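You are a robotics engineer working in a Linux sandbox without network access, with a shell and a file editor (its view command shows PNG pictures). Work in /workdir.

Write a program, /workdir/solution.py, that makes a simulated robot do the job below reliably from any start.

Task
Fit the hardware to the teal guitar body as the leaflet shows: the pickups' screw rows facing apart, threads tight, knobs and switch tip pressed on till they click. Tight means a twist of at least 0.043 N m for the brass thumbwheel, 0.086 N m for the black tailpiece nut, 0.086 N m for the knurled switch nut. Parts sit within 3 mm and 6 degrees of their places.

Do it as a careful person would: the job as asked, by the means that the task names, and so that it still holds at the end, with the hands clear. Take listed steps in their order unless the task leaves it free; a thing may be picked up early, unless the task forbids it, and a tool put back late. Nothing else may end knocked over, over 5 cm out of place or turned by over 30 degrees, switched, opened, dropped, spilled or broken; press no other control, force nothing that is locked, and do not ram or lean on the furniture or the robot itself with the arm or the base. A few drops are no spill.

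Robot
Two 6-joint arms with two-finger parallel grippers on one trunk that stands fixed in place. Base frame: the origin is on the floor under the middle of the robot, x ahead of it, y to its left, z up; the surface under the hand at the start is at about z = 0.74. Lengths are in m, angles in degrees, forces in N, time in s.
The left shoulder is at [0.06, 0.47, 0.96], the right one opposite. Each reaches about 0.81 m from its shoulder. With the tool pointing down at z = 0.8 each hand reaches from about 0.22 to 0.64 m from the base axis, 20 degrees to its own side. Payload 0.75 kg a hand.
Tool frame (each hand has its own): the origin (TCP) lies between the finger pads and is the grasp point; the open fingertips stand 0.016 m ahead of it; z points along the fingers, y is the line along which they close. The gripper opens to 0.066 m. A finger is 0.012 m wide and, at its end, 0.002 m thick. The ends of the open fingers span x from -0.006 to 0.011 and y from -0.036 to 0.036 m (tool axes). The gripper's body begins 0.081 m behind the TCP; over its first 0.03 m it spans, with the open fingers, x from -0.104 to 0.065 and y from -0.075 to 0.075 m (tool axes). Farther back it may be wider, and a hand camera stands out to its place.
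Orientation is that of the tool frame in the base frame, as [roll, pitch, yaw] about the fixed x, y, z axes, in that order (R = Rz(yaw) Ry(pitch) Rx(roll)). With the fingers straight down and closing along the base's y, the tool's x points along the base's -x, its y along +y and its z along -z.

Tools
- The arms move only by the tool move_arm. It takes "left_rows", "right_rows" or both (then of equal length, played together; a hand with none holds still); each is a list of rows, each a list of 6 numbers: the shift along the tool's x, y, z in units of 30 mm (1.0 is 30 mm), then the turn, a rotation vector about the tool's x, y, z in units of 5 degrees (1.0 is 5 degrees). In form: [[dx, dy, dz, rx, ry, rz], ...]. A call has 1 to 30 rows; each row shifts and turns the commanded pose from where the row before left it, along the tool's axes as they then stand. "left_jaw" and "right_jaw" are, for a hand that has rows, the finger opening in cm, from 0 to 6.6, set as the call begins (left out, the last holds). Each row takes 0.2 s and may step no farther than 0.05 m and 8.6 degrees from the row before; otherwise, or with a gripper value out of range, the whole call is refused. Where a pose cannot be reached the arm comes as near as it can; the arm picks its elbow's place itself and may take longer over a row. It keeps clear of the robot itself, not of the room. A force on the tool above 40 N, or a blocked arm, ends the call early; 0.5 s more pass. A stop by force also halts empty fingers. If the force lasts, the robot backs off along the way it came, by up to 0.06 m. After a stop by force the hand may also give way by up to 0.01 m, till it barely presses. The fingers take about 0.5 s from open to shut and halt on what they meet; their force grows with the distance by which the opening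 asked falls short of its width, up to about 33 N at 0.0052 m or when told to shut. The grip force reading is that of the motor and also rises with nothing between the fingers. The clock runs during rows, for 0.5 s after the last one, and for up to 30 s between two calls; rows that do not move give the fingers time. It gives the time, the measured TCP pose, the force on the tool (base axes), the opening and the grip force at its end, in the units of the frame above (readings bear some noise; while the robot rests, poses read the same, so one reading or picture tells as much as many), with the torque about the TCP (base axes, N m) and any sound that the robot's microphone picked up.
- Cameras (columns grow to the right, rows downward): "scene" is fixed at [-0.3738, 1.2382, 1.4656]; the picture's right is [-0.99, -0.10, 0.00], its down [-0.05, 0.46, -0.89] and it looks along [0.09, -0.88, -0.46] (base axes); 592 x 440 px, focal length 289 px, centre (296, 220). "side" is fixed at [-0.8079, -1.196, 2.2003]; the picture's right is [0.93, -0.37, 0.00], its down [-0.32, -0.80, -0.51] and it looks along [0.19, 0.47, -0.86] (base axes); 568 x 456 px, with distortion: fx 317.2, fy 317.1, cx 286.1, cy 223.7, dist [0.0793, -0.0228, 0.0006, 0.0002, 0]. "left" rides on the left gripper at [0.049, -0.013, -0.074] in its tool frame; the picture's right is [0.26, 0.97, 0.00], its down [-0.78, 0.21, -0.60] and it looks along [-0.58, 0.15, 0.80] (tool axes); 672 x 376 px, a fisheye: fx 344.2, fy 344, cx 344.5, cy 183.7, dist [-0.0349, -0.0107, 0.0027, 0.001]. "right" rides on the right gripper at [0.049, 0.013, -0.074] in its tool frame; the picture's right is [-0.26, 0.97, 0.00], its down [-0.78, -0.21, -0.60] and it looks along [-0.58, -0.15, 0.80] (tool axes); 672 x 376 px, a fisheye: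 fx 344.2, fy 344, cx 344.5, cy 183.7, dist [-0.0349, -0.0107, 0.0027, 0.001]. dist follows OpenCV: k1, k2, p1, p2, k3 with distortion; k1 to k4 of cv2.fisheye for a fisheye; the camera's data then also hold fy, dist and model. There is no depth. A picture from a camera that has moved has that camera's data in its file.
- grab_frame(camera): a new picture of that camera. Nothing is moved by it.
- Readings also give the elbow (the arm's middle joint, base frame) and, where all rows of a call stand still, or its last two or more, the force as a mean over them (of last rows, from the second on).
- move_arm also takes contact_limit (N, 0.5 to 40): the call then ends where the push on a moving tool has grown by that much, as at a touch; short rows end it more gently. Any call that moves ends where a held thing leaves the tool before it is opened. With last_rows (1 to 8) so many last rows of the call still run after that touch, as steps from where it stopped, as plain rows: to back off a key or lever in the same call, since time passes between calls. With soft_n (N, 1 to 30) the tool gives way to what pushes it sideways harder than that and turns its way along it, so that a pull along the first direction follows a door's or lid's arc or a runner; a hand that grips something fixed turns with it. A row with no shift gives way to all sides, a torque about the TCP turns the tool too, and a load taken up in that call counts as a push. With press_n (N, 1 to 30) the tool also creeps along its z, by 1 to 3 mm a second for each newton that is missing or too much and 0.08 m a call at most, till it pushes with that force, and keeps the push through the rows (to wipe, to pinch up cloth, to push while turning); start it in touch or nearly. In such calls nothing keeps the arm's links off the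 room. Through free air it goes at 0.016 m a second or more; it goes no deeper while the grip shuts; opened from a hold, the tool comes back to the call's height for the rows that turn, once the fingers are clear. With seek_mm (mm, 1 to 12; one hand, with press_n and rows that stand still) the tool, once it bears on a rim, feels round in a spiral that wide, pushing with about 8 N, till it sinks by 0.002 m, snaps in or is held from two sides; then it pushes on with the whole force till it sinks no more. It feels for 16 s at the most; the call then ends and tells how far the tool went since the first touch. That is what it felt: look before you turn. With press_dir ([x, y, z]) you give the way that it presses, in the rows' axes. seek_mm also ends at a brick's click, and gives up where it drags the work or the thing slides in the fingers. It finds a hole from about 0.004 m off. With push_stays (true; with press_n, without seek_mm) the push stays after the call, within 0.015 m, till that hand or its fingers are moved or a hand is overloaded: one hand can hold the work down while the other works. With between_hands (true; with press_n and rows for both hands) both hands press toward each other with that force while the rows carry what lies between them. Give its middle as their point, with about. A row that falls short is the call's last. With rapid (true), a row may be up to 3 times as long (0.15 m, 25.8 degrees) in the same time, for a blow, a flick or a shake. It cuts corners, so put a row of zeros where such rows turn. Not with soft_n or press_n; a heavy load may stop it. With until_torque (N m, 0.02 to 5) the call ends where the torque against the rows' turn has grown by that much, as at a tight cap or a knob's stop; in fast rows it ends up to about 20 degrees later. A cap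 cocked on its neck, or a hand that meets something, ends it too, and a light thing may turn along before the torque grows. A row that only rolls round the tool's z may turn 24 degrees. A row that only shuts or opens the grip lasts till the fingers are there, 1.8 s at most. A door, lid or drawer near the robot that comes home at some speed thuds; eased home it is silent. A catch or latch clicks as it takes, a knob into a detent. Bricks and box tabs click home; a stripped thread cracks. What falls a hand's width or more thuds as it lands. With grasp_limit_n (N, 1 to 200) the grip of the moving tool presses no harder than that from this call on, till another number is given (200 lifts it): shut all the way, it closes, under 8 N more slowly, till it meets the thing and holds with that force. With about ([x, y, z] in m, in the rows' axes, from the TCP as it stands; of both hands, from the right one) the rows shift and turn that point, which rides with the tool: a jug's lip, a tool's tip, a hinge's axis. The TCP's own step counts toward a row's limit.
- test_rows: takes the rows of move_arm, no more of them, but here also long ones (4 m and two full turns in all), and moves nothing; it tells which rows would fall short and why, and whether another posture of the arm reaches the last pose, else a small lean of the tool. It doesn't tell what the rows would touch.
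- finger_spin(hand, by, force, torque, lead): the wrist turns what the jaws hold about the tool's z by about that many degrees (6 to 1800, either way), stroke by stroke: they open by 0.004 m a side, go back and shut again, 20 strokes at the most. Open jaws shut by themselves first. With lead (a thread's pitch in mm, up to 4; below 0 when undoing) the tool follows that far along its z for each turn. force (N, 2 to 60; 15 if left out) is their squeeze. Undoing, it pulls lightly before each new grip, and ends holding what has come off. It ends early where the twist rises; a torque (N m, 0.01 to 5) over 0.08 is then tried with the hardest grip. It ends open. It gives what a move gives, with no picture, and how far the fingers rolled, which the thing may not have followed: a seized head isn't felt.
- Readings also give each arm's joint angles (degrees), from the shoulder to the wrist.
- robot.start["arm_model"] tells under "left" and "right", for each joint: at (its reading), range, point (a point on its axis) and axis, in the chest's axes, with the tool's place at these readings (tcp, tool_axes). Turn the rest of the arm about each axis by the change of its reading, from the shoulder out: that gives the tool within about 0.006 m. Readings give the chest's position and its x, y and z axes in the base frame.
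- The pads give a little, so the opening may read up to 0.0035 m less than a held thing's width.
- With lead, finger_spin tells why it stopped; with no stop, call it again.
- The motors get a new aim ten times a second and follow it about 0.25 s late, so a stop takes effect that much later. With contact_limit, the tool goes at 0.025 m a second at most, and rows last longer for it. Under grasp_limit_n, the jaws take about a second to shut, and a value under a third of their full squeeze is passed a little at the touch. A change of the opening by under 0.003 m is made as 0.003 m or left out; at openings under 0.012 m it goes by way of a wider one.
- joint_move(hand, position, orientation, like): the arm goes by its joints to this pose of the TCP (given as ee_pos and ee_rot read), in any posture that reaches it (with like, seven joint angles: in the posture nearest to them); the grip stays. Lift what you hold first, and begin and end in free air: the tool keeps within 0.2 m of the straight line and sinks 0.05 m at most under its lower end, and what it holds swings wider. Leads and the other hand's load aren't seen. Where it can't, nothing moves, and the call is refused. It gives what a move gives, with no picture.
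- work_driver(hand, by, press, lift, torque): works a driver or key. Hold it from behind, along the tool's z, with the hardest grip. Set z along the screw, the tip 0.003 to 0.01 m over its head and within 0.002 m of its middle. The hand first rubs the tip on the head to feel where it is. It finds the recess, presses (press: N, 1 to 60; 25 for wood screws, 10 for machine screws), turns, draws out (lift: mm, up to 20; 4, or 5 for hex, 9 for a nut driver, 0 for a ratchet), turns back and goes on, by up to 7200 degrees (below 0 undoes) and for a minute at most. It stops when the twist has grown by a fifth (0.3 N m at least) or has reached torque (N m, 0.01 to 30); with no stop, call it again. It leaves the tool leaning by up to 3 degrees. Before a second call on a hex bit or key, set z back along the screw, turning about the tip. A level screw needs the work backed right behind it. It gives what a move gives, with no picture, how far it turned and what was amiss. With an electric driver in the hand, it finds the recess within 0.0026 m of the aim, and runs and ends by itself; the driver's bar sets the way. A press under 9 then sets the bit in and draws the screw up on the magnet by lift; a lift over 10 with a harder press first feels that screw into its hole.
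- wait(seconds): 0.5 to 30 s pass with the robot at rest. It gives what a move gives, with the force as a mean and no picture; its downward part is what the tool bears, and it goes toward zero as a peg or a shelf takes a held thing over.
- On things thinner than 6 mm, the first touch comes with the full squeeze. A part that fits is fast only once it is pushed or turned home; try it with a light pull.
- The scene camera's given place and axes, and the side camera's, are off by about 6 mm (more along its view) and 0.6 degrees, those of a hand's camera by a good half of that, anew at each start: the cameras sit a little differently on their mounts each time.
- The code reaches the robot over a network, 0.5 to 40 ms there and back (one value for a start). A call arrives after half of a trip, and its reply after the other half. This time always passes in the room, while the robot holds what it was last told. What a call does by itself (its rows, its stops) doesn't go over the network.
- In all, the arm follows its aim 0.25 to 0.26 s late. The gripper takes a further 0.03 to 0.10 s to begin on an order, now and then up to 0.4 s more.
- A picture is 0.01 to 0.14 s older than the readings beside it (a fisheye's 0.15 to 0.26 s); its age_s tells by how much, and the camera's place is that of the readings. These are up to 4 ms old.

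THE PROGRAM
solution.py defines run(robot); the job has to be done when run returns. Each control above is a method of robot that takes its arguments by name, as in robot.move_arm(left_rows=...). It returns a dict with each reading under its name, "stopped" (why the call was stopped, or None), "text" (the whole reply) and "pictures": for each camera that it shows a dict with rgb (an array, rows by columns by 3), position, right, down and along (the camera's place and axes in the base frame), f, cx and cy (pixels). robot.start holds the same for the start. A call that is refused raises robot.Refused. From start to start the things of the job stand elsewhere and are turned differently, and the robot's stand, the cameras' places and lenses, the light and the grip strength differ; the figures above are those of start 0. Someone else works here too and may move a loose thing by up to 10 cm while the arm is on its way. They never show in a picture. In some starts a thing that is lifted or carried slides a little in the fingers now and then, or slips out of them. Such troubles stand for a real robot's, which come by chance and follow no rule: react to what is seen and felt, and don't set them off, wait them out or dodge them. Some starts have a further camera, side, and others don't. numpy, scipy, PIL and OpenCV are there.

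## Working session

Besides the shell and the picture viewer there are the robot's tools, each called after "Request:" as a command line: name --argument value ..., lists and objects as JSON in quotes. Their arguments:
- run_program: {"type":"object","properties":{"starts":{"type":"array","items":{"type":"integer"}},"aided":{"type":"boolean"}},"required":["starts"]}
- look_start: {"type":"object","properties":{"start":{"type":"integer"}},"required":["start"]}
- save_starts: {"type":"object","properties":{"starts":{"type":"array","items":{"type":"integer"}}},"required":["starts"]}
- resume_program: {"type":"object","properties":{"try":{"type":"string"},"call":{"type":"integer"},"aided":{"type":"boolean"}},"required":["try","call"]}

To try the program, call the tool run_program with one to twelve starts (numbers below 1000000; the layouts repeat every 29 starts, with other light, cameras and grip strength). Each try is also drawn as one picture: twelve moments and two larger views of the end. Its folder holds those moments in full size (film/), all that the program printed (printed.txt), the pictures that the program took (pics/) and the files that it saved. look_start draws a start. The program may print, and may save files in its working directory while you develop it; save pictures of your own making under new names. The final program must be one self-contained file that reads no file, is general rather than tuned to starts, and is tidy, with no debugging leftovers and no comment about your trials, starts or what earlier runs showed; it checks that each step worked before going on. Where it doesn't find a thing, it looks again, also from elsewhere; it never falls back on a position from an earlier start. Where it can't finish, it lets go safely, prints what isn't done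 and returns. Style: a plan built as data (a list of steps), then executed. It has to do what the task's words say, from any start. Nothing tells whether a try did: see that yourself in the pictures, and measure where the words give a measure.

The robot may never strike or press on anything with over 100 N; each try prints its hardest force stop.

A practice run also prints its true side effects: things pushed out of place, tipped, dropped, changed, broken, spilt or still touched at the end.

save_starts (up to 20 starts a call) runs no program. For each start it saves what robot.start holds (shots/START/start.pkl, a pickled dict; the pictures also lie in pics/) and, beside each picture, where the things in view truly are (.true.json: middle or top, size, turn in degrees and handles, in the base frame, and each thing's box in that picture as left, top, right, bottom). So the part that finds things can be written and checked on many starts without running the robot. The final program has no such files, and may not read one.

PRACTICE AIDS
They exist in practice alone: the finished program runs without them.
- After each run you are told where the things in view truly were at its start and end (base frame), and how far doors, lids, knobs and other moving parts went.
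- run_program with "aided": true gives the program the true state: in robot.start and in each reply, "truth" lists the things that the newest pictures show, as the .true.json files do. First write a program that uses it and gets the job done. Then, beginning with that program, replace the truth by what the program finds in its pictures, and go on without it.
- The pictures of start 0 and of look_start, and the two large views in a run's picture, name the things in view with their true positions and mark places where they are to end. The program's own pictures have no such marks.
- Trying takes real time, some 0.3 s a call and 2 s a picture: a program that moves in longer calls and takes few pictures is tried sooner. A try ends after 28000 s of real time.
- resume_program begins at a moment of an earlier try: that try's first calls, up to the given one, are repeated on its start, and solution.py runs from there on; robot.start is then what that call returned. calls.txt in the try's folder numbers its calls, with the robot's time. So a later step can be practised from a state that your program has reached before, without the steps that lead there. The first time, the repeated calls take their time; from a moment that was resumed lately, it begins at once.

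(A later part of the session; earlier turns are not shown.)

```bash
cd /workdir && cat dev/src/e_parts.py dev/src/f_search.py
```

```text
# ---------------------------------------------------------------- the parts
# A part's frame lies in the middle of its underside; the fingers close along its x.

def softened(polygon, reach):
    share = np.linspace(0, 1, 5)[:, None]
    return np.vstack([b + reach * (unit(a - b) * (1 - share) ** 2 + unit(c - b) * share ** 2)
                      for a, b, c in zip(np.roll(polygon, 1, 0), polygon, np.roll(polygon, -1, 0))])


def bores(diameter, z, centres=((0, 0),)):
    return np.vstack([rim(disc(diameter) + centre, z, 1.2, hole=True) for centre in centres])


def underside(edges):
    return edges * [1, 1, 1, -1, -1, -1, 1, 1, -1]


def ears(diameter, distance, z):
    arc = rim(disc(diameter), z, 1.2)
    return np.vstack([carried(turn(z=angle) @ shift(y=distance), arc[arc[:, 1] > -3]) for angle in (0, 180)])


@dataclass(eq=False)
class Kind:
    name: str
    colour: str         # the look of the part as a whole
    features: list      # (look, edges) or (look, corners of a convex solid)
    solids: list        # convex solids that make up the part
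    width: float        # between the pads
    grip: float         # height of the fingertips over the underside
    period: float = 0   # turn after which it is the same again; 0 if it is round
    holds: tuple = (0,)     # where along y it may be held
    face: np.ndarray = None     # corners of what shows its colour from above, if not its first feature
    hollow: np.ndarray = None   # outline of a wide opening through it
    righted: tuple = None   # for a fallen part: its kind when it has been turned up once, and that kind's frame in this one

    def __post_init__(self):
        self.face = self.features[0][1][:, :3] if self.face is None else self.face

    def edges(self, where, picture):
        eye = picture.camera[:3, 3]
        shapes = [(look, carried(where, shape)) for look, shape in self.features]
        return [(look, outline_of(shape, eye, 0.008) if shape.shape[1] == 3 else shape[(unit(eye - shape[:, :3]) * shape[:, 6:]).sum(1) > 0.25])
                for look, shape in shapes]

    @property
    def corners(self):
        return np.vstack(self.solids)

    @property
    def height(self):
        return self.corners[:, 2].max()

    @property
    def radius(self):
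        return np.hypot(*self.corners[:, :2].T).max()


RAILS = 8.0     # the height of the strips of wood that the thin parts lie on
SCREWS = [(9.5, 10.4 * k) for k in np.arange(6) - 2.5]
SHAFTS = [(0, 38.0 * k) for k in np.arange(4) - 1.5]
GUARD_OUTLINE = softened(np.array([(-29.5, -63.9), (10.5, -54.4), (22.6, 6.3), (26.4, 56.8), (3.9, 57.4), (-29.5, 44.3)]), 6) + [3, 0]
GUARD_HOLES = [(-2.5, -39.1), (13.6, 36.5)]
SADDLES = np.vstack([rim(rounded(9.5, 8.6, 0.3, 1) + [0, 10.24 * k], 10.5, 2.6, hole=True) for k in np.arange(6) - 2.5])
KNOB_SHAPE = lathe((19, 0), (19, 14), (17, 16.3), (12, 18.2), (3, 19))
TIP_SHAPE = lathe((9.9, 0), (11.4, 5), (11.4, 13.7), (6.6, 17.9))

PICKUP = Kind("pickup", "pale", [("pale", rim(rounded(36.6, 68.6, 3.2), 23.4, 2)), ("bright", bores(5.9, 23.5, SCREWS))],
              [prism(rounded(38, 70, 4), 0, 24)], 38, 15, 360, (0, -10, 10))
RING = Kind("pickup ring", "pale", [("bright", rim(rounded(49.4, 81.3, 4.2), 8, 2)), ("bright", rim(rounded(38.8, 70.8, 2), 8, 2, hole=True))],
            [prism(rounded(49.4, 81.3, 4.2), 0, 8)], 49.4, 2.5, 180, (0, -10, 10), hollow=rounded(38.8, 70.8, 2))
BRIDGE = Kind("bridge", "mixed", [("pale", ears(13.4, 37, 10.5)), ("bright", bores(5.1, 10.5, [(0, -37), (0, 37)])),
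                                  ("bright", SADDLES[abs(SADDLES[:, 0]) > 2.5])],
              [prism(rounded(13.6, 87.6, 6.8), 0, 10.5), prism(rounded(6, 62, 1), 10, 14)], 12.6, 3, 180, (0, -10, 10))
TAILPIECE = Kind("tailpiece", "pale", [("pale", ears(18.4, 41, 7.5)), ("bright", bores(6.7, 7.5, [(0, -41), (0, 41)]))],
                 [prism(rounded(19, 101, 9.5), 0, 7.5), prism(rounded(17, 61, 1), 7, 14)], 16, 3, 180, (0, -10, 10))
PANEL = Kind("control panel", "pale", [("bright", rim(rounded(34, 158, 17, 12), 18, 3))]
             + [("gold", lathe((5.8, 22), (5.8, 31), (4.8, 31.5)) + [*at, 0]) for at in SHAFTS],
             [prism(rounded(34, 158, 17), 15, 18), prism(rounded(22, 136, 11), 0, 15)]
             + [lathe((10, 18), (6, 31.5)) + [*at, 0] for at in SHAFTS], 34, 13, 180, (0, -19, 19, -38, 38))
JACK = Kind("output jack", "pale", [("pale", rim(disc(30), 16.3, 1.5)), ("pale", rim(disc(14.2), 25.5, 1.2)), ("bright", bores(6.1, 25.5))],
            [lathe((30, 14), (30, 16.3)), lathe((15, 0), (15, 25.5))], 30, 11)
WHEEL = Kind("thumbwheel", "gold", [("gold", lathe((20.4, 3.3), (20.4, 8))), ("any", rim(disc(20.6), 8, 1.5)), ("gold", bores(4.8, 8))],
             [lathe((21, 0), (21, 8))], 20.6, 2.5)
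CAP_NUT = Kind("tailpiece nut", "black", [("black", lathe((17.8, 0), (17.8, 11.5), (13.5, 13.5)))], [lathe((18, 0), (18, 13.5))], 17.8, 5)
KNOB = Kind("knob", "pale", [("chrome", lathe((18.4, 14.5), (17, 16.3), (12, 18.2), (3, 19))), ("any", KNOB_SHAPE)], [KNOB_SHAPE], 19, 5,
            face=lathe((16.6, 14.5), (13, 17.6)))
GUARD = Kind("pickguard", "black", [("black", prism(GUARD_OUTLINE, 0, 3)), ("bright", bores(5.2, 3, GUARD_HOLES))],
             [prism(GUARD_OUTLINE, 0, 3)], 53, -1, 360, (14,))
PLATE = Kind("switch plate", "pale", [("bright", rim(disc(33.7), 2, 1.5)), ("bright", bores(12.9, 2))], [lathe((34, 0), (34, 2))], 33.7, 0, hollow=disc(12.9))
SWITCH_NUT = Kind("switch nut", "pale", [("any", lathe((18.6, 0), (18.6, 7))), ("any", bores(12.2, 7))], [lathe((19, 0), (19, 7))], 18.6, 2,
                  face=lathe((18.2, 7)), hollow=disc(12.2))
TIP = Kind("switch tip", "gold", [("gold", TIP_SHAPE)], [TIP_SHAPE], 11.6, 7)
RAIL = Kind("rail", "bare", [], [prism(rounded(10, 90, 1), 0, RAILS)], 10, 0, 180, face=prism(rounded(10, 90, 1), 0, RAILS))
LEAFLET = Kind("leaflet", "pale", [("pale", rim(rounded(14, 422, 1) + [7, 0]))],
               [prism(rounded(200 - x, 428, 1, 1) + [96 + x / 2, 0], 0, 16 + 1.85 * x) for x in range(0, 150, 10)], 14, 0, 360)


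def attitudes(kind, middle, tilts, features, width=None, across=0):
    """The kinds of a part as it stands and as it lies at some tilts; lying, it is held at the height middle of its axis."""
    kinds, last = [kind], np.eye(4)
    for angle in tilts:
        frame = turn(x=angle) @ turn(z=across) @ shift(z=-middle)
        frame = raised(frame, -apply(frame, kind.corners)[:, 2].min())
        shapes = [(look, carried(frame, shape)) for look, shape in features]
        kinds.append(Kind(kind.name, kind.colour, shapes, [apply(frame, solid) for solid in kind.solids], width or kind.width,
                          max(apply(frame, middle * UP)[2] - 4.7, 0.5), 0 if angle == 180 else 360, righted=(kinds[-1], frame @ inverse(last))))
        last = frame
    return kinds


ATTITUDES = {kinds[0]: kinds for kinds in (
    attitudes(TIP, 9, (90,), [("gold", TIP_SHAPE), ("any", rim(disc(6.6), 17.9, 1.2)), ("any", underside(rim(disc(9.9), 0, 1.8)))]),
)}


@dataclass(eq=False)
class Thing:
    kind: Kind
    pose: np.ndarray
    aboard: bool = False    # on the guitar body
    started: bool = False   # on its thread or shaft
    turned: float = 0.0     # how far it has been turned on its thread
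    spins: bool = False     # it turns without getting tight
    clicked: bool = False
    fitted: bool = False
    held: np.ndarray = None     # its pose in the frame of the tool that holds it
    taken: np.ndarray = None    # the same when the fingers shut
    source: np.ndarray = None   # where it was last picked up, in the body's frame

    @property
    def solids(self):
        return [apply(self.pose, solid) for solid in self.kind.solids]


# ---------------------------------------------------------------- finding parts

def mosaic(views, look, frame, half, pitch):
    """A plan of the xy plane of a frame, from the pictures that see each spot best."""
    total, weights = 0.0, 1e-9
    for picture, hidden in views:
        flat, distance = plan_view(picture, np.dstack([picture.layer(look), 1 - hidden.astype(np.float32)]), frame, half, pitch)
        weight = (flat[..., 1] > 0.99) * ((picture.camera[2, 3] - frame[2, 3]) / distance) ** 4 * (200 / distance) ** 2 * (distance < 420)
        total, weights = total + weight * flat[..., 0], weights + weight
    return (total / weights).astype(np.float32)


def stencils(kind, angles, pitch):
    """For each turn of a part, weights that add up its face and take away its surroundings."""
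    outline = kind.face[:, :2]
    size = 2 * int((np.hypot(*outline.T).max() + 8) / pitch) + 1

    def depth_in(polygon):
        fine = np.zeros((3 * size, 3 * size), np.uint8)
        cv2.fillPoly(fine, [cv2.convexHull(np.round(3 * (polygon / pitch + size // 2) + 1).astype(np.int32))], 1)
        return (ndimage.distance_transform_edt(fine) - ndimage.distance_transform_edt(1 - fine)) * pitch / 3

    depth = depth_in(outline)
    face, band = depth > 0, (depth < -2) & (depth > -6)
    band = band / band.sum() * (1 if kind is LEAFLET else 1.5)
    if kind.hollow is not None:
        depth = depth_in(kind.hollow)
        face, band = face & (depth < 0), 0.7 * band + 0.4 * (depth > 1.5) / (depth > 1.5).sum()
    fine, middle = (9 * (face / face.sum() - band)).astype(np.float32), (1.5 * size - 0.5,) * 2
    return [cv2.resize(cv2.warpAffine(fine, cv2.getRotationMatrix2D(middle, -angle, 1), fine.shape), (size, size),
                       interpolation=cv2.INTER_AREA) for angle in angles]


def likely_places(views, kind, centre, half, free=None, angles=None, count=7):
    """Where on a level surface, within half of centre, the pictures look most like a part: (score, pose), best first."""
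    pitch = np.clip(kind.radius / 16, 1.5, 3)
    frame = shift(*centre) @ shift(z=(kind.face[:, 2].min() + kind.face[:, 2].max()) / 2)
    wide = np.ceil((np.array(half) + min(kind.radius, 90) + 8) / pitch) * pitch
    plan = mosaic(views, kind.colour, frame, wide, pitch)
    if angles is None:
        angles = np.linspace(0, kind.period, int(kind.period * max(kind.radius, 20) / 320), endpoint=False) if kind.period else [0]
    scores = np.array([cv2.filter2D(plan, -1, stencil, borderType=cv2.BORDER_CONSTANT) for stencil in stencils(kind, angles, pitch)])
    spots = np.indices(plan.shape).transpose(1, 2, 0)[..., ::-1] * pitch - wide
    best, found = scores.max(0) * (abs(spots) <= half).all(-1), []
    if free:
        best *= free(spots + centre[:2])
    for _ in range(count):
        _, score, _, (column, row) = cv2.minMaxLoc(best)
        if score < 0.12:
            break
        found.append((score, shift(*centre) @ shift(*spots[row, column]) @ turn(z=angles[scores[:, row, column].argmax()])))
        cv2.circle(best, (column, row), int(max(kind.width, 0.8 * kind.radius) / pitch), 0, -1)
    return found


def best_view(views, kind, place):
    """The picture that shows most of a part, and largest."""
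    def merit(view):
        picture, hidden = view
        clear = 1 - sample(hidden, picture.project(apply(place, kind.corners))[None], 1).mean()
        way = picture.camera[:3, 3] - place[:3, 3]
        return clear ** 3 * way[2] / (way @ way)
    return max(views, key=merit)


def fit_lying(view, kind, guess, spans=(8, 5, 3, 2)):
    """Fits a part that lies about: either way round if its ends differ, and aslant if it will not fit level."""
    guesses = [guess, guess @ turn(z=180)] if kind.period == 360 else [guess]
    spin = 6 if kind.period else 0.1
    fits = [fit([(*view, kind.edges)], start, (5, 5, 1, 0.3, 0.3, spin), spans, np.eye(4)) for start in guesses]
    best = fits[-1] if fits[-1].evidence > fits[0].evidence + 1 else fits[0]
    if kind.height < 4 and best.quality < 0.85:
        for angle in range(0, 360, 60):
            start = raised(best.pose, 5) @ turn(z=angle) @ turn(x=14) @ turn(z=-angle)
            slanted = fit([(*view, kind.edges)], start, (5, 5, 3, 10, 10, spin), (12, 8, 5, 3, 2, 2), np.eye(4))
            if slanted.quality > best.quality + 0.08:
                best = slanted
    return best


def fit_held(picture, kind, guess):
    """Fits a part that the fingers hold; where it does not fit, it may have slid or swivelled between them."""
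    swivel = 8 if kind.height < 4 else 1.5 if kind.period else 0.4
    views, spin = [(picture, picture.hidden, kind.edges)], 0.6 if kind.period else 0.1
    best = fit(views, guess, (1.5, 0.3, 0.6, 0.3, swivel, spin), (10, 6, 4, 3, 2), picture.tool)
    if best.quality < 0.7:
        pivot = picture.tool @ shift(3, 0, 12)
        for slide, angle in itertools.product((0, -4, 4, -9, 9), (0, -15, 15)):
            start = pivot @ shift(x=slide) @ turn(y=angle) @ inverse(pivot) @ guess
            doubt = (3, 0.5, 3, 1.5, 8, 3) if kind.period else (3, 0.5, 1.5, 0.5, 4 if angle else 0.4, spin)
            slid = fit(views, start, doubt, (16, 10, 6, 4, 3, 2), picture.tool)
            if slid.matched > 1.15 * best.matched + 3 and slid.quality > (0.6 if kind.period or not angle else 0.8):
                best = slid
    return best
```

```bash
cd /workdir && cat dev/src/g_plan.py dev/src/h_shop.py
```

```text
# ---------------------------------------------------------------- choosing grasps

PAD = np.array([(x, 0, FINGERTIP - back) for back in np.arange(0, 12.1, 0.5) for x in np.linspace(-1.4 - 0.37 * back, 8.3 + 0.21 * back, 12)])
FIXTURES = [apply(at, lathe((width, 0), (width, height)))
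            for places, width, height in ((POSTS, 5, 22), (STUDS, 7, 18), (STANDOFFS, 11, 15), ([SWITCH], 13, 23)) for at in places]


def hand_points(gap):
    """Points on the fingers and under the gripper's body that must stay clear."""
    fingers = [(x, side * (gap / 2 + y), FINGERTIP - back) for back in (0, 4, 9, 16, 26, 40) for side in (-1, 1)
               for x in np.linspace(-1.4 - 0.37 * back, 8.3 + 0.21 * back, 3) for y in (0, 2 + 0.43 * back)]
    return np.array(fingers + [(x, y, -72) for x in (-104, -60, 0, 35, 70) for y in (-60, -30, 0, 30, 60)])


class Relief:
    """The height of everything known on the table, cell by cell."""
    PITCH, CORNER, CELLS = 1.5, np.array([0, -800]), (700, 1070)

    def __init__(self, body, things):
        self.heights = np.full(self.CELLS, TABLE, np.float32)
        self.paint(apply(body, prism(BODY_OUTLINE, 0, 0)[:len(BODY_OUTLINE)]), TOP, convex=False)
        for index, mark in enumerate(LANDMARKS):
            self.paint(apply(body, mark[:, :3]), TOP - (0.01 if index < len(NARROW_OPENINGS) else 0.1))
        level = self.heights.copy()
        self.paint(apply(body, prism(ARM_REST, 0, 0)), TOP - 0.1)
        self.heights = np.minimum(self.heights, level)
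        solids = [apply(body, solid) for solid in FIXTURES]
        solids += [solid for thing in things for solid in thing.solids]
        for solid in sorted(solids, key=lambda corners: corners[:, 2].max()):
            self.paint(solid, solid[:, 2].max())
        self.flat = [ndimage.distance_transform_edt(abs(self.heights - TOP) < dip) * self.PITCH for dip in (0.005, 0.05)]

    def paint(self, corners, height, convex=True):
        cells = np.round((corners[:, 1::-1] - self.CORNER[::-1]) / self.PITCH * 8).astype(np.int32)
        cv2.fillPoly(self.heights, [cv2.convexHull(cells) if convex else cells], float(height), shift=3)

    def cells(self, points):
        cells = np.clip(np.round((points[..., :2] - self.CORNER) / self.PITCH).astype(int), 0, np.array(self.CELLS) - 1)
        return cells[..., 0], cells[..., 1]

    def clearance(self, tools, gap, support=0.0):
        """For an array of tool poses, the least height of the hand over what lies under it; it may brush a support of the given height."""
        if tools.size > 32000:
            return np.concatenate([self.clearance(half, gap, support) for half in np.array_split(tools, 2)])
        points = hand_points(gap) @ tools[..., :3, :3].swapaxes(-1, -2) + tools[..., None, :3, 3]
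        return (np.maximum(points[..., 2], support) - self.heights[self.cells(points)]).min(-1)

    def room(self, places, kind):
        """For an array of part poses, how far the part stays from anything but the body's flat top; broad parts bridge narrow openings."""
        outline = np.vstack([kind.corners * [share, share, 0] for share in (1, 0.8, 0.6, 0.4, 0.2)])
        return self.flat[int(kind.width > 35)][self.cells(outline @ places[..., :3, :3].swapaxes(-1, -2) + places[..., None, :3, 3])].min(-1)


def pinch(kind, heading, lean, hold=0.0, axial=False):
    """The tool's pose in the frame of a part that it holds in the middle of its pads, or on its axis."""
    tool = tool_pose((0, 0, 0), heading, lean)
    heights = apply(tool, PAD)[:, 2]
    rise = kind.grip - heights.min()
    x, y, _ = apply(tool, PAD[heights + rise < min(kind.height, kind.grip + 10)].mean(0) * [not axial, 1, 1])
    return shift(-x, hold - y, rise) @ tool


@functools.cache
def grasps(kind, rough):
    """Ways to hold a part: the tool's pose before and after the fingers shut, and the cost.

    Rough ones meet the part askew, so that it squares up between the pads; they only serve to fetch it nearer.
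    """
    leans = (0, 7, 14, 21, 28, 35, 42, 48) if rough or kind.righted else (0, 6, 12, 18, 23, 28, 34, 41)
    skews = np.array([-4, -3, -1.5, 0, 1.5, 3, 4]) * (10.5 if kind.width > 30 else 12) if kind.period else (0,)
    askew = itertools.product(skews, (-18, -8, 0, 8, 18)) if rough else [(0, 0)]
    ways = []
    for heading, lean, hold, (skew, roll) in itertools.product(
            (90, -90) if kind.period == 360 or kind.righted else (90,), sorted({*leans, *(-a for a in leans)}), kind.holds, askew):
        slope = np.sin(np.radians(abs(roll)))
        rise = max(-kind.width / 2 * slope, (kind.width / 2 + 10) * slope + min(1 - kind.grip, 0))
        square = raised(pinch(kind, heading, lean, hold), rise)
        met = shift(y=hold) @ turn(z=skew) @ shift(y=-hold) @ square @ shift(z=FINGERTIP) @ turn(x=roll) @ shift(z=-FINGERTIP)
        ways.append((met, square, ((hold - kind.holds[0]) / 20) ** 2 + abs(skew) / 8 + abs(roll) / 2 + (kind.grip == 0) * (lean / 15) ** 2))
    return [np.array(column) for column in zip(*ways)]


def alike(kind, place, arm):
    """All poses in which a part looks the same as in this one."""
    if kind.period:
        return np.array([place @ turn(z=angle) for angle in np.arange(0, 360, kind.period)])
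    start = bearing(place[:3, 3] - arm.shoulder) - bearing(place[:2, 0])
    return np.array([place @ turn(z=start + angle) for angle in range(0, 360, 15)])


def nearest_alike(kind, place, model):
    """Of the poses in which a part looks as at place, the one nearest to model."""
    angle = bearing((inverse(place) @ model)[:2, 0])
    return place @ turn(z=angle - wrap(angle, kind.period) if kind.period else angle)


def efforts(arm, relief, tools, gap, care=0):
    """The cost of each of an array of tool poses; care tells how much an easy posture and a good view matter."""
    cost = arm.effort(tools)
    able = np.isfinite(cost)
    cost[able] += np.where(relief.clearance(tools[able], gap) < -0.6, np.inf,
                           np.where(relief.clearance(tools[able], gap + 8) < -0.6, 1.5, 0))
    if care:
        sight = np.degrees(np.arccos(np.clip(-tools[..., 2, :3] @ unit(UP * 10 - arm.mount[:3, 3]), -1, 1)))
        cost = care * cost + (np.maximum(sight - 35, 0) / 16) ** 2
    return cost


@dataclass
class Leg:
    """One pick and carry."""
    cost: float
    arm: Arm = None
    start: np.ndarray = None    # the part's pose, among those that look alike
    approach: np.ndarray = None     # the tool's pose in the part's frame before the fingers shut
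    grasp: np.ndarray = None        # and after
    ends: np.ndarray = None     # poses at which it may be put
    extras: np.ndarray = None   # what each of them costs later on
    end: int = 0                # the best of them
    last: bool = True


def best_leg(arms, relief, kind, start, ends_for, extras=0.0, care=0, rough=False):
    """The cheapest way to take a part from start to one of the poses that ends_for(arm) lists."""
    approaches, holds, costs = grasps(kind, rough)
    best = Leg(np.inf)
    for arm in arms:
        starts, ends = alike(kind, start, arm), ends_for(arm)
        first = efforts(arm, relief, starts[:, None] @ approaches, kind.width + 8 + 4 * rough) + costs
        good = np.argsort(first.min(0))[:80]
        good = good[np.isfinite(first.min(0)[good])]
        if len(good) and len(ends):
            later = np.repeat(extras, len(ends) // np.size(extras))
            total = first.min(0)[good] + efforts(arm, relief, ends[:, None] @ holds[good], kind.width + 5, care) + later[:, None]
            end, hold = np.unravel_index(total.argmin(), total.shape)
            if total.min() < best.cost:
                way = good[hold]
                best = Leg(total.min(), arm, starts[first[:, way].argmin()], approaches[way], holds[way], ends, later, end)
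    return best


def spare_places(relief, body, kind, vacant):
    """Poses where a part can be put down for a while: on the free, flat part of the body's top, or on vacant spots of the table."""
    turns = range(0, int(kind.period), 30) if kind.period else (0,)
    places = np.array([body @ shift(x, y) @ turn(z=angle) for x in range(-180, 181, 9) for y in range(-140, 101, 9) for angle in turns])
    room = relief.room(places, kind)
    chosen = []
    for index in np.argsort(-np.minimum(room, 25) + 0.02 * places[:, 0, 3], kind="stable"):
        place = places[index]
        if room[index] < 7 or len(chosen) > 60:
            break
        if all(apart(place, other) > (45 if kind.period else 25) or place[:3, 0] @ other[:3, 0] < 0.99 for other in chosen):
            chosen.append(place)
    return chosen + [shift(*point) @ turn(z=angle) for point in vacant for angle in turns]


def route(arms, relief, body, thing, goal, care, vacant):
    """The next leg on a part's way to a goal: straight there, or to a spare place where it is taken anew."""
    kind = thing.kind
    if kind.righted:
        righted, frame = kind.righted
        places = spare_places(relief, body, righted, vacant)
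        onward = np.zeros(len(places))
        if not righted.righted:
            onward = np.minimum([best_leg(arms, relief, righted, place, lambda arm: alike(righted, goal, arm), care=care).cost
                                 for place in places], 30)
        chosen = np.argsort(onward, kind="stable")[:48 if righted.period else 6]
        options = dict(ends_for=lambda arm: np.vstack([alike(righted, places[index], arm) for index in chosen]) @ inverse(frame),
                       extras=onward[chosen])
    else:
        options = dict(ends_for=lambda arm: alike(kind, goal, arm), care=care)
    direct = best_leg(arms, relief, kind, thing.pose, **options)
    if direct.cost < (16 if kind.righted else 5):
        return direct
    stops = spare_places(relief, body, kind, vacant)
    at_stops = functools.cache(lambda arm: np.array([place for stop in stops for place in alike(kind, stop, arm)]))
    extras = np.array([best_leg(arms, relief, kind, stop, **options).cost for stop in stops]) + (8 if thing.aboard else 3)
    for hops, rough in ((1, False), (2, False), (1, True)):
        if hops > 1:
            extras = np.minimum(extras, [best_leg(arms, relief, kind, stop, at_stops, extras).cost + 8 for stop in stops])
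        detour = best_leg(arms, relief, kind, thing.pose, at_stops, extras, rough=rough)
        detour.last = False
        if np.isfinite(min(direct.cost, detour.cost)):
            return min(direct, detour, key=lambda leg: leg.cost)
    raise Trouble(f"no arm can bring the {kind.name} to its place")


# ---------------------------------------------------------------- the workshop

SIGHT = unit(np.array([-0.36, 0.0, 0.93]))    # in the tool's axes: the camera's clearest line of sight


def vantage(arm, point, distance, heading=0.0, lean=-8, roll=0.0):
    """A pose from which the arm's camera sees a point, leaning and standing back as far as its reach demands."""
    toward = bearing(np.array(point) - arm.shoulder)
    for extra, back in itertools.product(range(0, 41, 2), (0, 15, 30)):
        tool = shift(*point) @ turn(z=toward) @ turn(x=roll) @ turn(z=-toward) @ tool_pose((0, 0, 0), toward + heading, lean + extra, toward)
        sight = turn(y=-back * extra / 60)[:3, :3] @ SIGHT
        tool = tool @ shift(*-(arm.mount[:3, 3] + distance * sight))
        tool = raised(tool, max(CRUISE + FINGERTIP - tool[2, 3], 0))
        if np.isfinite(arm.effort(tool)):
            return tool
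    return None


class Workshop:
    """What is known about the bench, and the ways to look at it."""

    def __init__(self, robot, parts):
        self.robot, self.parts = robot, parts
        self.arms = [Arm(robot, name) for name in ("left", "right")]
        self.busy = self.arms[0]
        self.body = None
        self.things = []
        self.spots = []     # where on the table parts lay at first
        self.misses = []    # things that turned out not to be where they seemed

    def look(self, arm):
        picture = Picture(arm, self.robot.grab_frame(camera=arm.name)["pictures"][arm.name])
        keep(picture)  # dev
        return picture

    def take_turn(self, arm):
        """Gets the other arm out of the way."""
        self.arms[1 - self.arms.index(arm)].park()
        self.busy = arm

    def calibrate(self):
        """Looks at the guitar body from many postures, which tells where it lies and how each arm is out of true."""
        body, sightings = shift(450, 20, TOP) @ turn(z=-90), []
        for arm in self.arms:
            self.take_turn(arm)
            arm.travel(vantage(arm, (400, -330 * arm.side, TABLE), 230), jaw=OPEN, rest=1)
            first = self.look(arm)
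            red, green, blue = first.rgb.transpose(2, 0, 1) + 1
            wood = (red > 70) & (abs(blue / red - 0.57) < 0.1) & (abs(green / red - 0.78) < 0.07)
            arm.tint = WOOD / np.median(first.rgb[wood], axis=0)
            near, far = ((-70, -35), (40, 0)) if arm.side < 0 else ((55, -25), (-50, 0))
            views = [(near, 230, 0, 0, 0), (near, 160, 70, 0, 0), (near, 160, -70, 0, 0), (near, 160, 140 * arm.side, 0, 0),
                     (near, 170, 0, 0, 25), (near, 170, 0, 0, -25), (far, 160, 20, 25, 0), ((-60 * -arm.side - 20, -90), 160, -20 * arm.side, -12, 0)]
            pictures, known = [], len(sightings)
            for spot, *view in views:
                tool = vantage(arm, apply(body, [*spot, 0]), *view)
                if tool is None:
                    continue
                arm.move(tool, step=35, rest=1)
                picture = self.look(arm)
                pictures.append(picture)
                if len(pictures) == 1:
                    measure_mount(arm, [first, picture])
                    picture.place()
                guess = body
                if not sightings:
                    guess = match_body(picture, body, 150, range(-24, 25, 3), (-12, 0, 12))
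                elif len(sightings) < known + 3:
                    guess = match_body(picture, body, 36, range(-6, 7, 3), (-10, 0, 10))
                sighting = sight_body(picture, guess)
                if sighting:
                    sightings.append(sighting)
                    body, errors = calibrate(sightings, body)
                log(arm.name, sighting is not None, offset(tool, arm.tool), arm.reply['t'])  # dev
            if len(sightings) < known + 4:
                raise Hopeless(f"the {arm.name} camera did not find the guitar body")
        log(body[:2, 3], bearing(body[:2, 0]), errors, *[np.r_[a.zero, a.base] for a in self.arms], [a.tint for a in self.arms])  # dev
        self.body = body

    def survey(self, arm, spots, distance=230, aside=0):
        """Pictures of some spots on the table."""
        self.take_turn(arm)
        pictures = []
        for x, y in spots:
            tool = vantage(arm, (x, y, TABLE), distance, aside - 0.7 * bearing(np.array([x, y]) - arm.shoulder[:2]))
            if tool is not None:
                arm.travel(tool, jaw=OPEN, rest=1)
                pictures.append(self.look(arm))
        return pictures

    def survey_bench(self, aside=0):
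        x, y = self.body[:2, 3]
        left = [(x - 190, y + 70), (310, y + 210), (300, y + 340), (450, y + 320), (590, y + 320), (710, y + 310), (650, y + 190)]
        right = [(x - 190, y - 90), (300, y - 280), (310, y - 460), (460, y - 460), (610, y - 460), (710, y - 420),
                 (710, y - 300), (650, y - 190), (580, y - 310), (450, y - 310)]
        return self.survey(self.arms[1], right, aside=aside) + self.survey(self.arms[0], left, aside=aside)

    def relief(self, without=None):
        return Relief(self.body, [thing for thing in self.things if thing is not without and thing.held is None])

    def search(self, pictures, kind, level):
        """Parts of a kind, other than the known ones, that the pictures show on the table or on the body: (merit, thing)."""
        relief = self.relief()
        screens = self.screens(level) + [apply(self.body, solid) for solid in FIXTURES]
        centre, half = self.body[:2, 3], (180, 220)
        if level == TABLE:
            centre, half = (500, self.body[1, 3] - 60), (320, 520)
            screens.append(apply(self.body, prism(BODY_OUTLINE, -40, 0)))
        views = [(picture, picture.screened(screens)) for picture in pictures]

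        def free(spots):
            return (abs(relief.heights[relief.cells(spots)] - level) < 1) & (abs(spots[..., 1] - self.body[1, 3] + 70) < 505)

        found = []
        for score, place in likely_places(views, kind, np.r_[centre, level + (RAILS if kind is GUARD and level == TABLE else 0)], half, free):
            fitted = fit_lying(best_view(views, kind, place), kind, place)
            if free(fitted.pose[:2, 3]):
                thing = Thing(kind, raised(fitted.pose, max(place[2, 3] - fitted.pose[2, 3], 0)), level == TOP)
                misses = sum(miss.kind is kind and apart(miss.pose, thing.pose) < 15 for miss in self.misses)
                found.append((score * fitted.quality * 0.7 ** misses, thing))
        return found

    def spot(self, pictures, attitudes, levels=(TABLE,), likely=()):
        """The parts in some attitudes that are not yet known, preferably near some likely points: (merit, thing), best first."""
        found = [(merit * (0.7 if likely and min(apart(thing.pose, place) for place in likely) > 130 else 1), thing)
                 for kind in attitudes for level in levels for merit, thing in self.search(pictures, kind, level)]
        log('  spot', attitudes[0].name, *['%.2f%s' % (m, 'L' * attitudes.index(t.kind) + 'B' * t.aboard) for m, t in sorted(found, key=lambda entry: -entry[0])[:6]])  # dev
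        return sorted(found, key=lambda entry: -entry[0])

    def take_stock(self, aside=0):
        """Surveys the bench and lists anew the parts that lie on it, the largest first; returns the pictures."""
        pictures = self.survey_bench(aside)
        self.things = [thing for thing in self.things if thing.aboard or thing.kind in (LEAFLET, RAIL)]
        if not self.things:
            views = [(picture, picture.screened([apply(self.body, prism(BODY_OUTLINE, -40, 0))])) for picture in pictures]
            places = likely_places(views, LEAFLET, np.array([700, self.body[1, 3], TABLE]), (90, 220), angles=np.arange(-10, 10.1, 1))
            self.things.append(Thing(LEAFLET, places[0][1] if places else self.body @ shift(0, 185, TABLE - TOP) @ turn(z=90)))
        for kind in sorted(dict.fromkeys(self.parts), key=lambda kind: (kind is KNOB, -kind.radius)):
            missing = self.parts.count(kind) - sum(thing.kind.name == kind.name for thing in self.things)
            if missing:
                found = self.spot(pictures, ATTITUDES[TIP] if kind is TIP else [kind])
                self.things += [thing for merit, thing in found[:missing] if merit > 0.3]
        self.spots = self.spots or [thing.pose[:3, 3] * [1, 1, 0] + TABLE * UP for thing in self.things[1:] if thing.kind.height > 4]
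        return pictures

    def loose(self, kind):
        """The nearest known part of a kind that is not yet fitted, if there is one."""
        things = [thing for thing in self.things if thing.kind.name == kind.name and not thing.fitted]
        return min(things, key=lambda thing: thing.pose[0, 3], default=None)

    def vacant(self, thing):
        """The spots on the table that are now free for a small part."""
        others = np.vstack([solid for other in self.things if other is not thing for solid in other.solids])
        return [spot for spot in self.spots if thing.kind.radius < 20 and np.hypot(*(others - spot)[:, :2].T).min() > 40]

    def nearer_arm(self, point):
        return min(self.arms, key=lambda arm: np.linalg.norm(point - arm.shoulder))

    def look_at(self, point, aside):
        """A picture from above of a point and what is around it."""
        pictures = self.survey(self.nearer_arm(point), [point[:2]], 230 + np.clip(point[2] - TABLE, 0, 47), aside)
        for picture in pictures:
            self.locate_body(picture, point)
        return pictures

    def find(self, kind, likely=()):
        """Looks for one more part of a kind: around some likely places, over the body, and then all over the bench from several sides."""
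        def discover(pictures, least):
            for merit, thing in self.spot(pictures, ATTITUDES.get(kind, [kind]), (TABLE, TOP), likely)[:1]:
                if merit > least:
                    self.things.append(thing)
                    return thing
            return None

        corners = [self.body @ shift(x, y) for x in (-110, 90) for y in (-60, 60)]
        pictures = []
        for aside, place in [*itertools.product((0, 70, -70), likely), *itertools.product((0,), corners)]:
            pictures += self.look_at(place[:3, 3], aside)
            if thing := pictures and discover(pictures, 0.45):
                return thing
        for aside in (0, 50, -50):
            bench = self.take_stock(aside)
            if thing := self.loose(kind) or discover(pictures + bench, 0.22):
                return thing
        raise Hopeless(f"a {kind.name} is nowhere to be seen")

    def screens(self, level, without=None):
        """The solids of the known things that reach above a level."""
        return [solid for thing in self.things if thing is not without for solid in thing.solids if solid[:, 2].max() > level]

    def view_of(self, picture, thing):
        lowest = min(apply(thing.pose, shape[:, :3])[:, 2].max() for _, shape in thing.kind.features)
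        return picture, picture.screened(self.screens(lowest + 0.5, thing))

    def landmarks(self, picture, kinds):
        """Views of the fitted parts of some kinds, as features of the body."""
        def edges_of(thing):
            seat = inverse(self.body) @ thing.pose
            return lambda body, _: thing.kind.edges(body @ seat, picture)
        return [(*self.view_of(picture, thing), edges_of(thing)) for thing in self.things if thing.fitted and thing.kind in kinds]

    def locate_body(self, picture, focus, host=None):
        """Brings the body's pose up to date, most exactly at a point on it; a fitted host has the last word."""
        views = [(picture, picture.screened(self.screens(TOP), 4), body_edges), *self.landmarks(picture, (RING, TAILPIECE, CAP_NUT, PANEL))]
        found = fit(views, self.body, (2, 2, 0.8, 0.15, 0.15, 0.6), (10, 6, 4, 3, 2))
        for guess in (lambda: self.body, lambda: match_body(picture, self.body, 105, range(-18, 19, 3))):
            if found.quality < 0.6 and found.seen > 25:
                wider = fit(views, guess(), (8, 8, 0.8, 0.15, 0.15, 3), (30, 22, 14, 10, 6, 4, 3, 2))
                found = wider if wider.matched > found.matched + 15 and wider.quality > 0.55 else found
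        log('    body', offset(self.body, found.pose), found.matched, found.seen)  # dev
        if host:
            refined = fit(self.landmarks(picture, (host,)), found.pose if found.sound else self.body, (1.5, 1.5, 0.8, 0.15, 0.15, 0.4), (8, 5, 3, 2))
            found = refined if refined.sound else found
            log('    host', offset(self.body, refined.pose), refined.matched, refined.seen)  # dev
        if not found.sound:
            return False
        point, level = apply(inverse(self.body), focus), turn(z=bearing(found.pose[:2, 0]))
        x, y, z = apply(found.pose, point) - apply(level, point)
        picture.arm.base[2] += TOP - z
        picture.place()
        self.move_body(shift(x, y, TOP) @ level)
        return True

    def move_body(self, body):
        for thing in self.things:
            if thing.aboard and thing.held is None:
                thing.pose = body @ inverse(self.body) @ thing.pose
        self.body = body
```

```bash
cd /workdir && cat dev/src/i_hands.py dev/src/k_plan.py
```

```text
# ---------------------------------------------------------------- handling

class Handler(Workshop):
    """Picks parts up, carries them and puts them down. Places are poses in the body's frame."""

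    def inspect(self, arm, thing, tool):
        """Looks at a part from a little behind a pose of the tool; returns the part's pose as this arm sees it."""
        arm.travel(arm.within_reach(tool @ shift(x=15, z=-55)), jaw=OPEN, rest=1)
        picture = self.look(arm)
        if thing.aboard:
            self.locate_body(picture, thing.pose[:3, 3])
        found = fit_lying(self.view_of(picture, thing), thing.kind, thing.pose, (20, 14, 8, 5, 3, 2))
        note('inspect', picture, thing.kind, thing.pose, found)  # dev
        if found.quality < 0.5:
            self.misses.append(Thing(thing.kind, thing.pose))
            raise Trouble(f"the {thing.kind.name} is not where it was")
        thing.pose = raised(found.pose, thing.pose[2, 3] - found.pose[2, 3])
        return found.pose

    def pick(self, thing, leg, seen):
        """Takes a part that was seen at a pose; a round one is taken anew if it has slid off the middle of the pads."""
        arm, kind = leg.arm, thing.kind
        tool, relief = seen @ leg.approach, self.relief(thing)
        across = abs(leg.approach[0, 1]) if kind.period else 1.0
        span = (kind.width + 14 * np.sqrt(max(1 - across ** 2, 0))) / across
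        gap = next((span + spare for spare in (16, 12) if relief.clearance(raised(tool, 2), span + spare + 4) > 0), span + 8)
        above = tool @ shift(z=kind.grip - kind.height - 5)
        arm.move(above, jaw=gap, step=12)
        arm.settle(above, across=1.5, height=4, tries=2)
        thing.source = inverse(self.body) @ seen
        for attempt in range(3):
            arm.settle(tool, across=1.0, height=0.7, tries=6)
            log('    at', offset(tool, arm.tool), state(arm))  # dev
            if arm.miss(tool)[2] < -2.5:
                raise Trouble(f"the fingers did not get around the {kind.name}")
            if kind.grip == 0:
                arm.steer(arm.miss(tool) - 1.2 * UP)
            thing.held = thing.taken = shift(*(inverse(arm.tool) @ tool)[:3, 3] * [1, 0, 1]) @ inverse(leg.grasp)
            arm.set_jaw(0, 5)
            log('    shut', offset(tool, arm.tool), state(arm))  # dev
            self.check_grip(arm, thing)
            if kind.period or attempt == 2 or not self.see_held(self.look(arm), thing):
                return
            slid = (thing.held[0, 3] - inverse(leg.grasp)[0, 3]) / np.hypot(*tool[:2, 0])
            if abs(slid) < 2.5:
                return
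            tool = pose(np.r_[arm.tool[:2, 3] + slid * unit(tool[:2, 0]), tool[2, 3]], tool[:3, :3])
            arm.set_jaw(kind.width + 8, 3)

    def see_held(self, picture, thing):
        """Finds how a part lies in the fingers; tells whether it was seen there."""
        found = fit_held(picture, thing.kind, picture.tool @ thing.taken)
        note('in hand', picture, thing.kind, picture.tool @ thing.taken, found, picture.tool)  # dev
        if found.quality > 0.4:
            thing.held = inverse(picture.tool) @ found.pose
        return found.quality > 0.4

    def gripping(self, arm, kind):
        return kind.width - 5 < arm.gap < kind.width + 4

    def check_grip(self, arm, thing):
        if not self.gripping(arm, thing.kind):
            raise Trouble(f"the {thing.kind.name} is not in the fingers")

    def hang(self, thing):
        return max(apply(thing.held, thing.kind.corners)[:, 2].max(), FINGERTIP)

    def hover(self, arm, thing, place, height, host=None):
        """Carries a part to some height over a place, and sees how it lies in the fingers."""
        arm.travel(arm.within_reach(self.holding_at(thing, place, height)), self.hang(thing), rest=1)
        self.check_grip(arm, thing)
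        picture = self.look(arm)
        thing.pose = picture.tool @ thing.held
        if place[2, 3] > -30:
            self.locate_body(picture, (self.body @ place)[:3, 3], host)
        return self.see_held(picture, thing)

    def holding_at(self, thing, place, height):
        """The pose of the tool that holds a part at some height over a place."""
        return raised(self.body @ place, height) @ inverse(thing.held)

    def height(self, arm, thing, place):
        return (arm.tool @ thing.held)[2, 3] - (self.body @ place)[2, 3]

    def let_go(self, arm, thing, place):
        arm.set_jaw(thing.kind.width + 7, 3)
        thing.held, thing.pose, thing.aboard = None, self.body @ place, place[2, 3] > -30

    def back_off(self, arm, thing, proud=0.0):
        """Draws the open fingers off a part, which may stand proud of its place."""
        top = np.vstack(thing.solids)[:, 2].max() + proud
        rise = max(top + 6 - apply(arm.tool, PAD)[:, 2].min(), 3)
        arm.move(arm.within_reach(arm.tool @ shift(z=rise / arm.tool[2, 2])), step=5)

    def put_down(self, arm, thing, place):
        self.hover(arm, thing, place, 12)
        arm.move(arm.within_reach(self.holding_at(thing, place, 4)), step=6)
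        arm.settle(self.holding_at(thing, place, -0.5), across=3, height=0.8, tries=3)
        log('    put', offset(self.body @ place, arm.tool @ thing.held), state(arm))  # dev
        self.check_grip(arm, thing)
        landed = pose((arm.tool @ thing.held)[:3, 3] - UP * self.height(arm, thing, place), (self.body @ place)[:3, :3])
        self.let_go(arm, thing, inverse(self.body) @ landed)
        self.back_off(arm, thing)

    def slide_down(self, thing):
        """Pushes the switch plate down from the rail that it leans on."""
        arm = self.nearer_arm(thing.pose[:3, 3])
        self.take_turn(arm)
        point = thing.pose[:3, 3]
        seen = self.inspect(arm, thing, arm.within_reach(tool_pose(point + 15 * UP, bearing(point - arm.shoulder))))
        if tilt(seen) < 8:
            return
        reach = max(RAILS / np.tan(np.radians(tilt(seen))) - thing.kind.radius * seen[2, 2], 0)
        rail = shift(*seen[:2, 3], TABLE) @ turn(z=bearing(seen[:2, 2])) @ shift(-reach - 4)
        self.things.append(Thing(RAIL, rail))
        options = np.array([arm.within_reach(rail @ tool_pose((0, 0, 25), heading)) for heading in (0, 180)])
        tool = options[arm.effort(options).argmin()]
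        low = apply(tool, hand_points(12))
        tool = shift(*apply(rail, [0, 0, RAILS + 1.3]) - np.r_[apply(tool, [3.5, 0, FINGERTIP])[:2], low[:, 2].min()]) @ tool
        start, end = (shift(*way * rail[:3, 0]) @ tool for way in (reach - 27, 12))
        arm.move(arm.within_reach(raised(start, 16)), jaw=12, step=12)
        arm.settle(start, across=1.5, height=0.6, tries=5)
        for share in np.linspace(0, 1, 6)[1:]:
            arm.settle(pose(start[:3, 3] + share * (end[:3, 3] - start[:3, 3]), tool[:3, :3]), across=2.5, height=1.0, tries=2)
            log('    slide', offset(end, arm.tool), state(arm))  # dev
        arm.move(arm.within_reach(raised(arm.tool, 15)), step=6)
        thing.pose = rail @ shift(thing.kind.radius + 7)
        self.inspect(arm, thing, tool)
        thing.pose = raised(thing.pose, TABLE - np.vstack(thing.solids)[:, 2].min())

    def bring(self, thing, seat, step):
        """Takes a part in the hand that can fit it, if need be by way of spare places; returns the arm and the place."""
        if thing.kind is PLATE and tilt(thing.pose) > 10 and not thing.aboard:
            self.slide_down(thing)
        for _ in range(10):
            leg = route(self.arms, self.relief(thing), self.body, thing, raised(self.body @ seat, step.floor), step.care,
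                        self.vacant(thing))
            arm, body, kind = leg.arm, self.body, thing.kind
            log('  leg', arm.name, 'last' if leg.last else 'relay', 'cost %.1f lean %.0f' % (leg.cost, 180 - tilt(leg.start @ leg.approach)), state(arm))  # dev
            self.take_turn(arm)
            seen = nearest_alike(kind, self.inspect(arm, thing, leg.start @ leg.approach), leg.start)
            if thing.kind is not kind or abs(offset(leg.start, seen)[[0, 1, 5]]).max() > 12 or np.isinf(arm.effort(seen @ leg.approach, 0)):
                continue
            self.pick(thing, leg, seen)
            final = leg.last and not thing.kind.righted
            tools = self.body @ inverse(body) @ leg.ends @ leg.grasp
            costs = efforts(arm, self.relief(thing), tools, thing.kind.width + 5, final * step.care) + leg.extras
            place = inverse(body) @ leg.ends[costs.argmin() if np.isfinite(costs.min()) else leg.end]
            if final:
                return arm, raised(place, -step.floor)
            self.put_down(arm, thing, place)
            if leg.last:
                thing.kind, frame = thing.kind.righted
                thing.pose = thing.pose @ frame
        raise Trouble(f"the {thing.kind.name} could not be brought to its place")

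    def free_hand(self, thing=None):
        """Puts a held part back where it was taken from, and lifts the hand clear of everything."""
        arm = self.busy
        arm.anchor()
        for _ in range(2):
            if thing and thing.held is not None and self.gripping(arm, thing.kind):
                with contextlib.suppress(Trouble):
                    self.put_down(arm, thing, thing.source)
        if thing and thing.held is not None:
            thing.pose, thing.held = arm.tool @ thing.held, None
        if arm.gap < OPEN - 3 and arm.reply[arm.name + "_finger_force"] > 4:
            arm.set_jaw(arm.gap + 9, 3)
        if arm.tool[2, 3] < CRUISE + FINGERTIP - 3:
            arm.move(arm.within_reach(raised(arm.tool, CRUISE + FINGERTIP - arm.tool[2, 3])), step=8)




# ---------------------------------------------------------------- the plan

@dataclass
class Step:
    title: str
    kind: Kind
    seat: np.ndarray        # where the part ends, in the frame of the body or of its host
    entry: float            # height over the seat at which it starts to enter
    floor: float = 0.0      # height over the seat at which the fingers let go of it or start to press
    torque: float = 0.0     # the twist that counts as tight, N m
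    thread: float = 2160.0  # about how far it turns until then
    high_grip: float = 2.5  # how much higher it is gripped while it runs down its thread
    push: bool = False      # to be pressed on until it clicks
    host: Kind = None

    @property
    def care(self):
        return 6 if self.torque else 2.5 if self.push else 1.5


PLAN = [
    Step("bridge pickup", PICKUP, CAVITIES[0] @ turn(z=180) @ shift(z=-12), 12),
    Step("neck pickup", PICKUP, CAVITIES[1] @ shift(z=-12), 12),
    *(Step(f"pickup ring {n}", RING, at, 12) for n, at in enumerate(CAVITIES, 1)),
    *(Step(f"thumbwheel {n}", WHEEL, at @ shift(z=1.8), 19.5, 5.2, torque=0.043) for n, at in enumerate(POSTS, 1)),
    Step("bridge", BRIDGE, shift(-58, 0, 9.8), 12.5),
    Step("tailpiece", TAILPIECE, shift(-108, 0, 1.5), 17),
    *(Step(f"tailpiece nut {n}", CAP_NUT, at @ shift(z=9), 9, 6, torque=0.086, high_grip=4.5) for n, at in enumerate(STUDS, 1)),
    Step("output jack", JACK, JACK_HOLE @ shift(z=-14), 14, 4),
    Step("control panel", PANEL, SLOT @ turn(z=90) @ shift(z=-15.5), 15.5, 3),
    *(Step(f"knob {n}", KNOB, shift(*at, 21), 10, 3, push=True, host=PANEL) for n, at in enumerate(SHAFTS, 1)),
    Step("pickguard", GUARD, shift(93.6, -80.3, 6.7) @ turn(z=-90), 8.5),
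    Step("switch plate", PLATE, SWITCH, 10.5, 1),
    Step("switch nut", SWITCH_NUT, SWITCH @ shift(z=2), 8.7, 6, torque=0.086),
    Step("switch tip", TIP, shift(z=13), 7, 1.6, push=True, host=SWITCH_NUT),
]


def run(robot):
    fitter, remaining = Fitter(robot, [step.kind for step in PLAN]), list(PLAN)
    try:
        fitter.calibrate()
        fitter.take_stock()
        while remaining:
            fitter.carry_out(remaining[0])
            remaining.pop(0)
    except (Trouble, Hopeless) as reason:
        print(f"Stopped: {reason}.")
    with contextlib.suppress(Trouble):
        fitter.free_hand()
        fitter.busy.park()
    print("Not done: " + ", ".join(step.title for step in remaining) if remaining else "All the hardware is fitted.")
```

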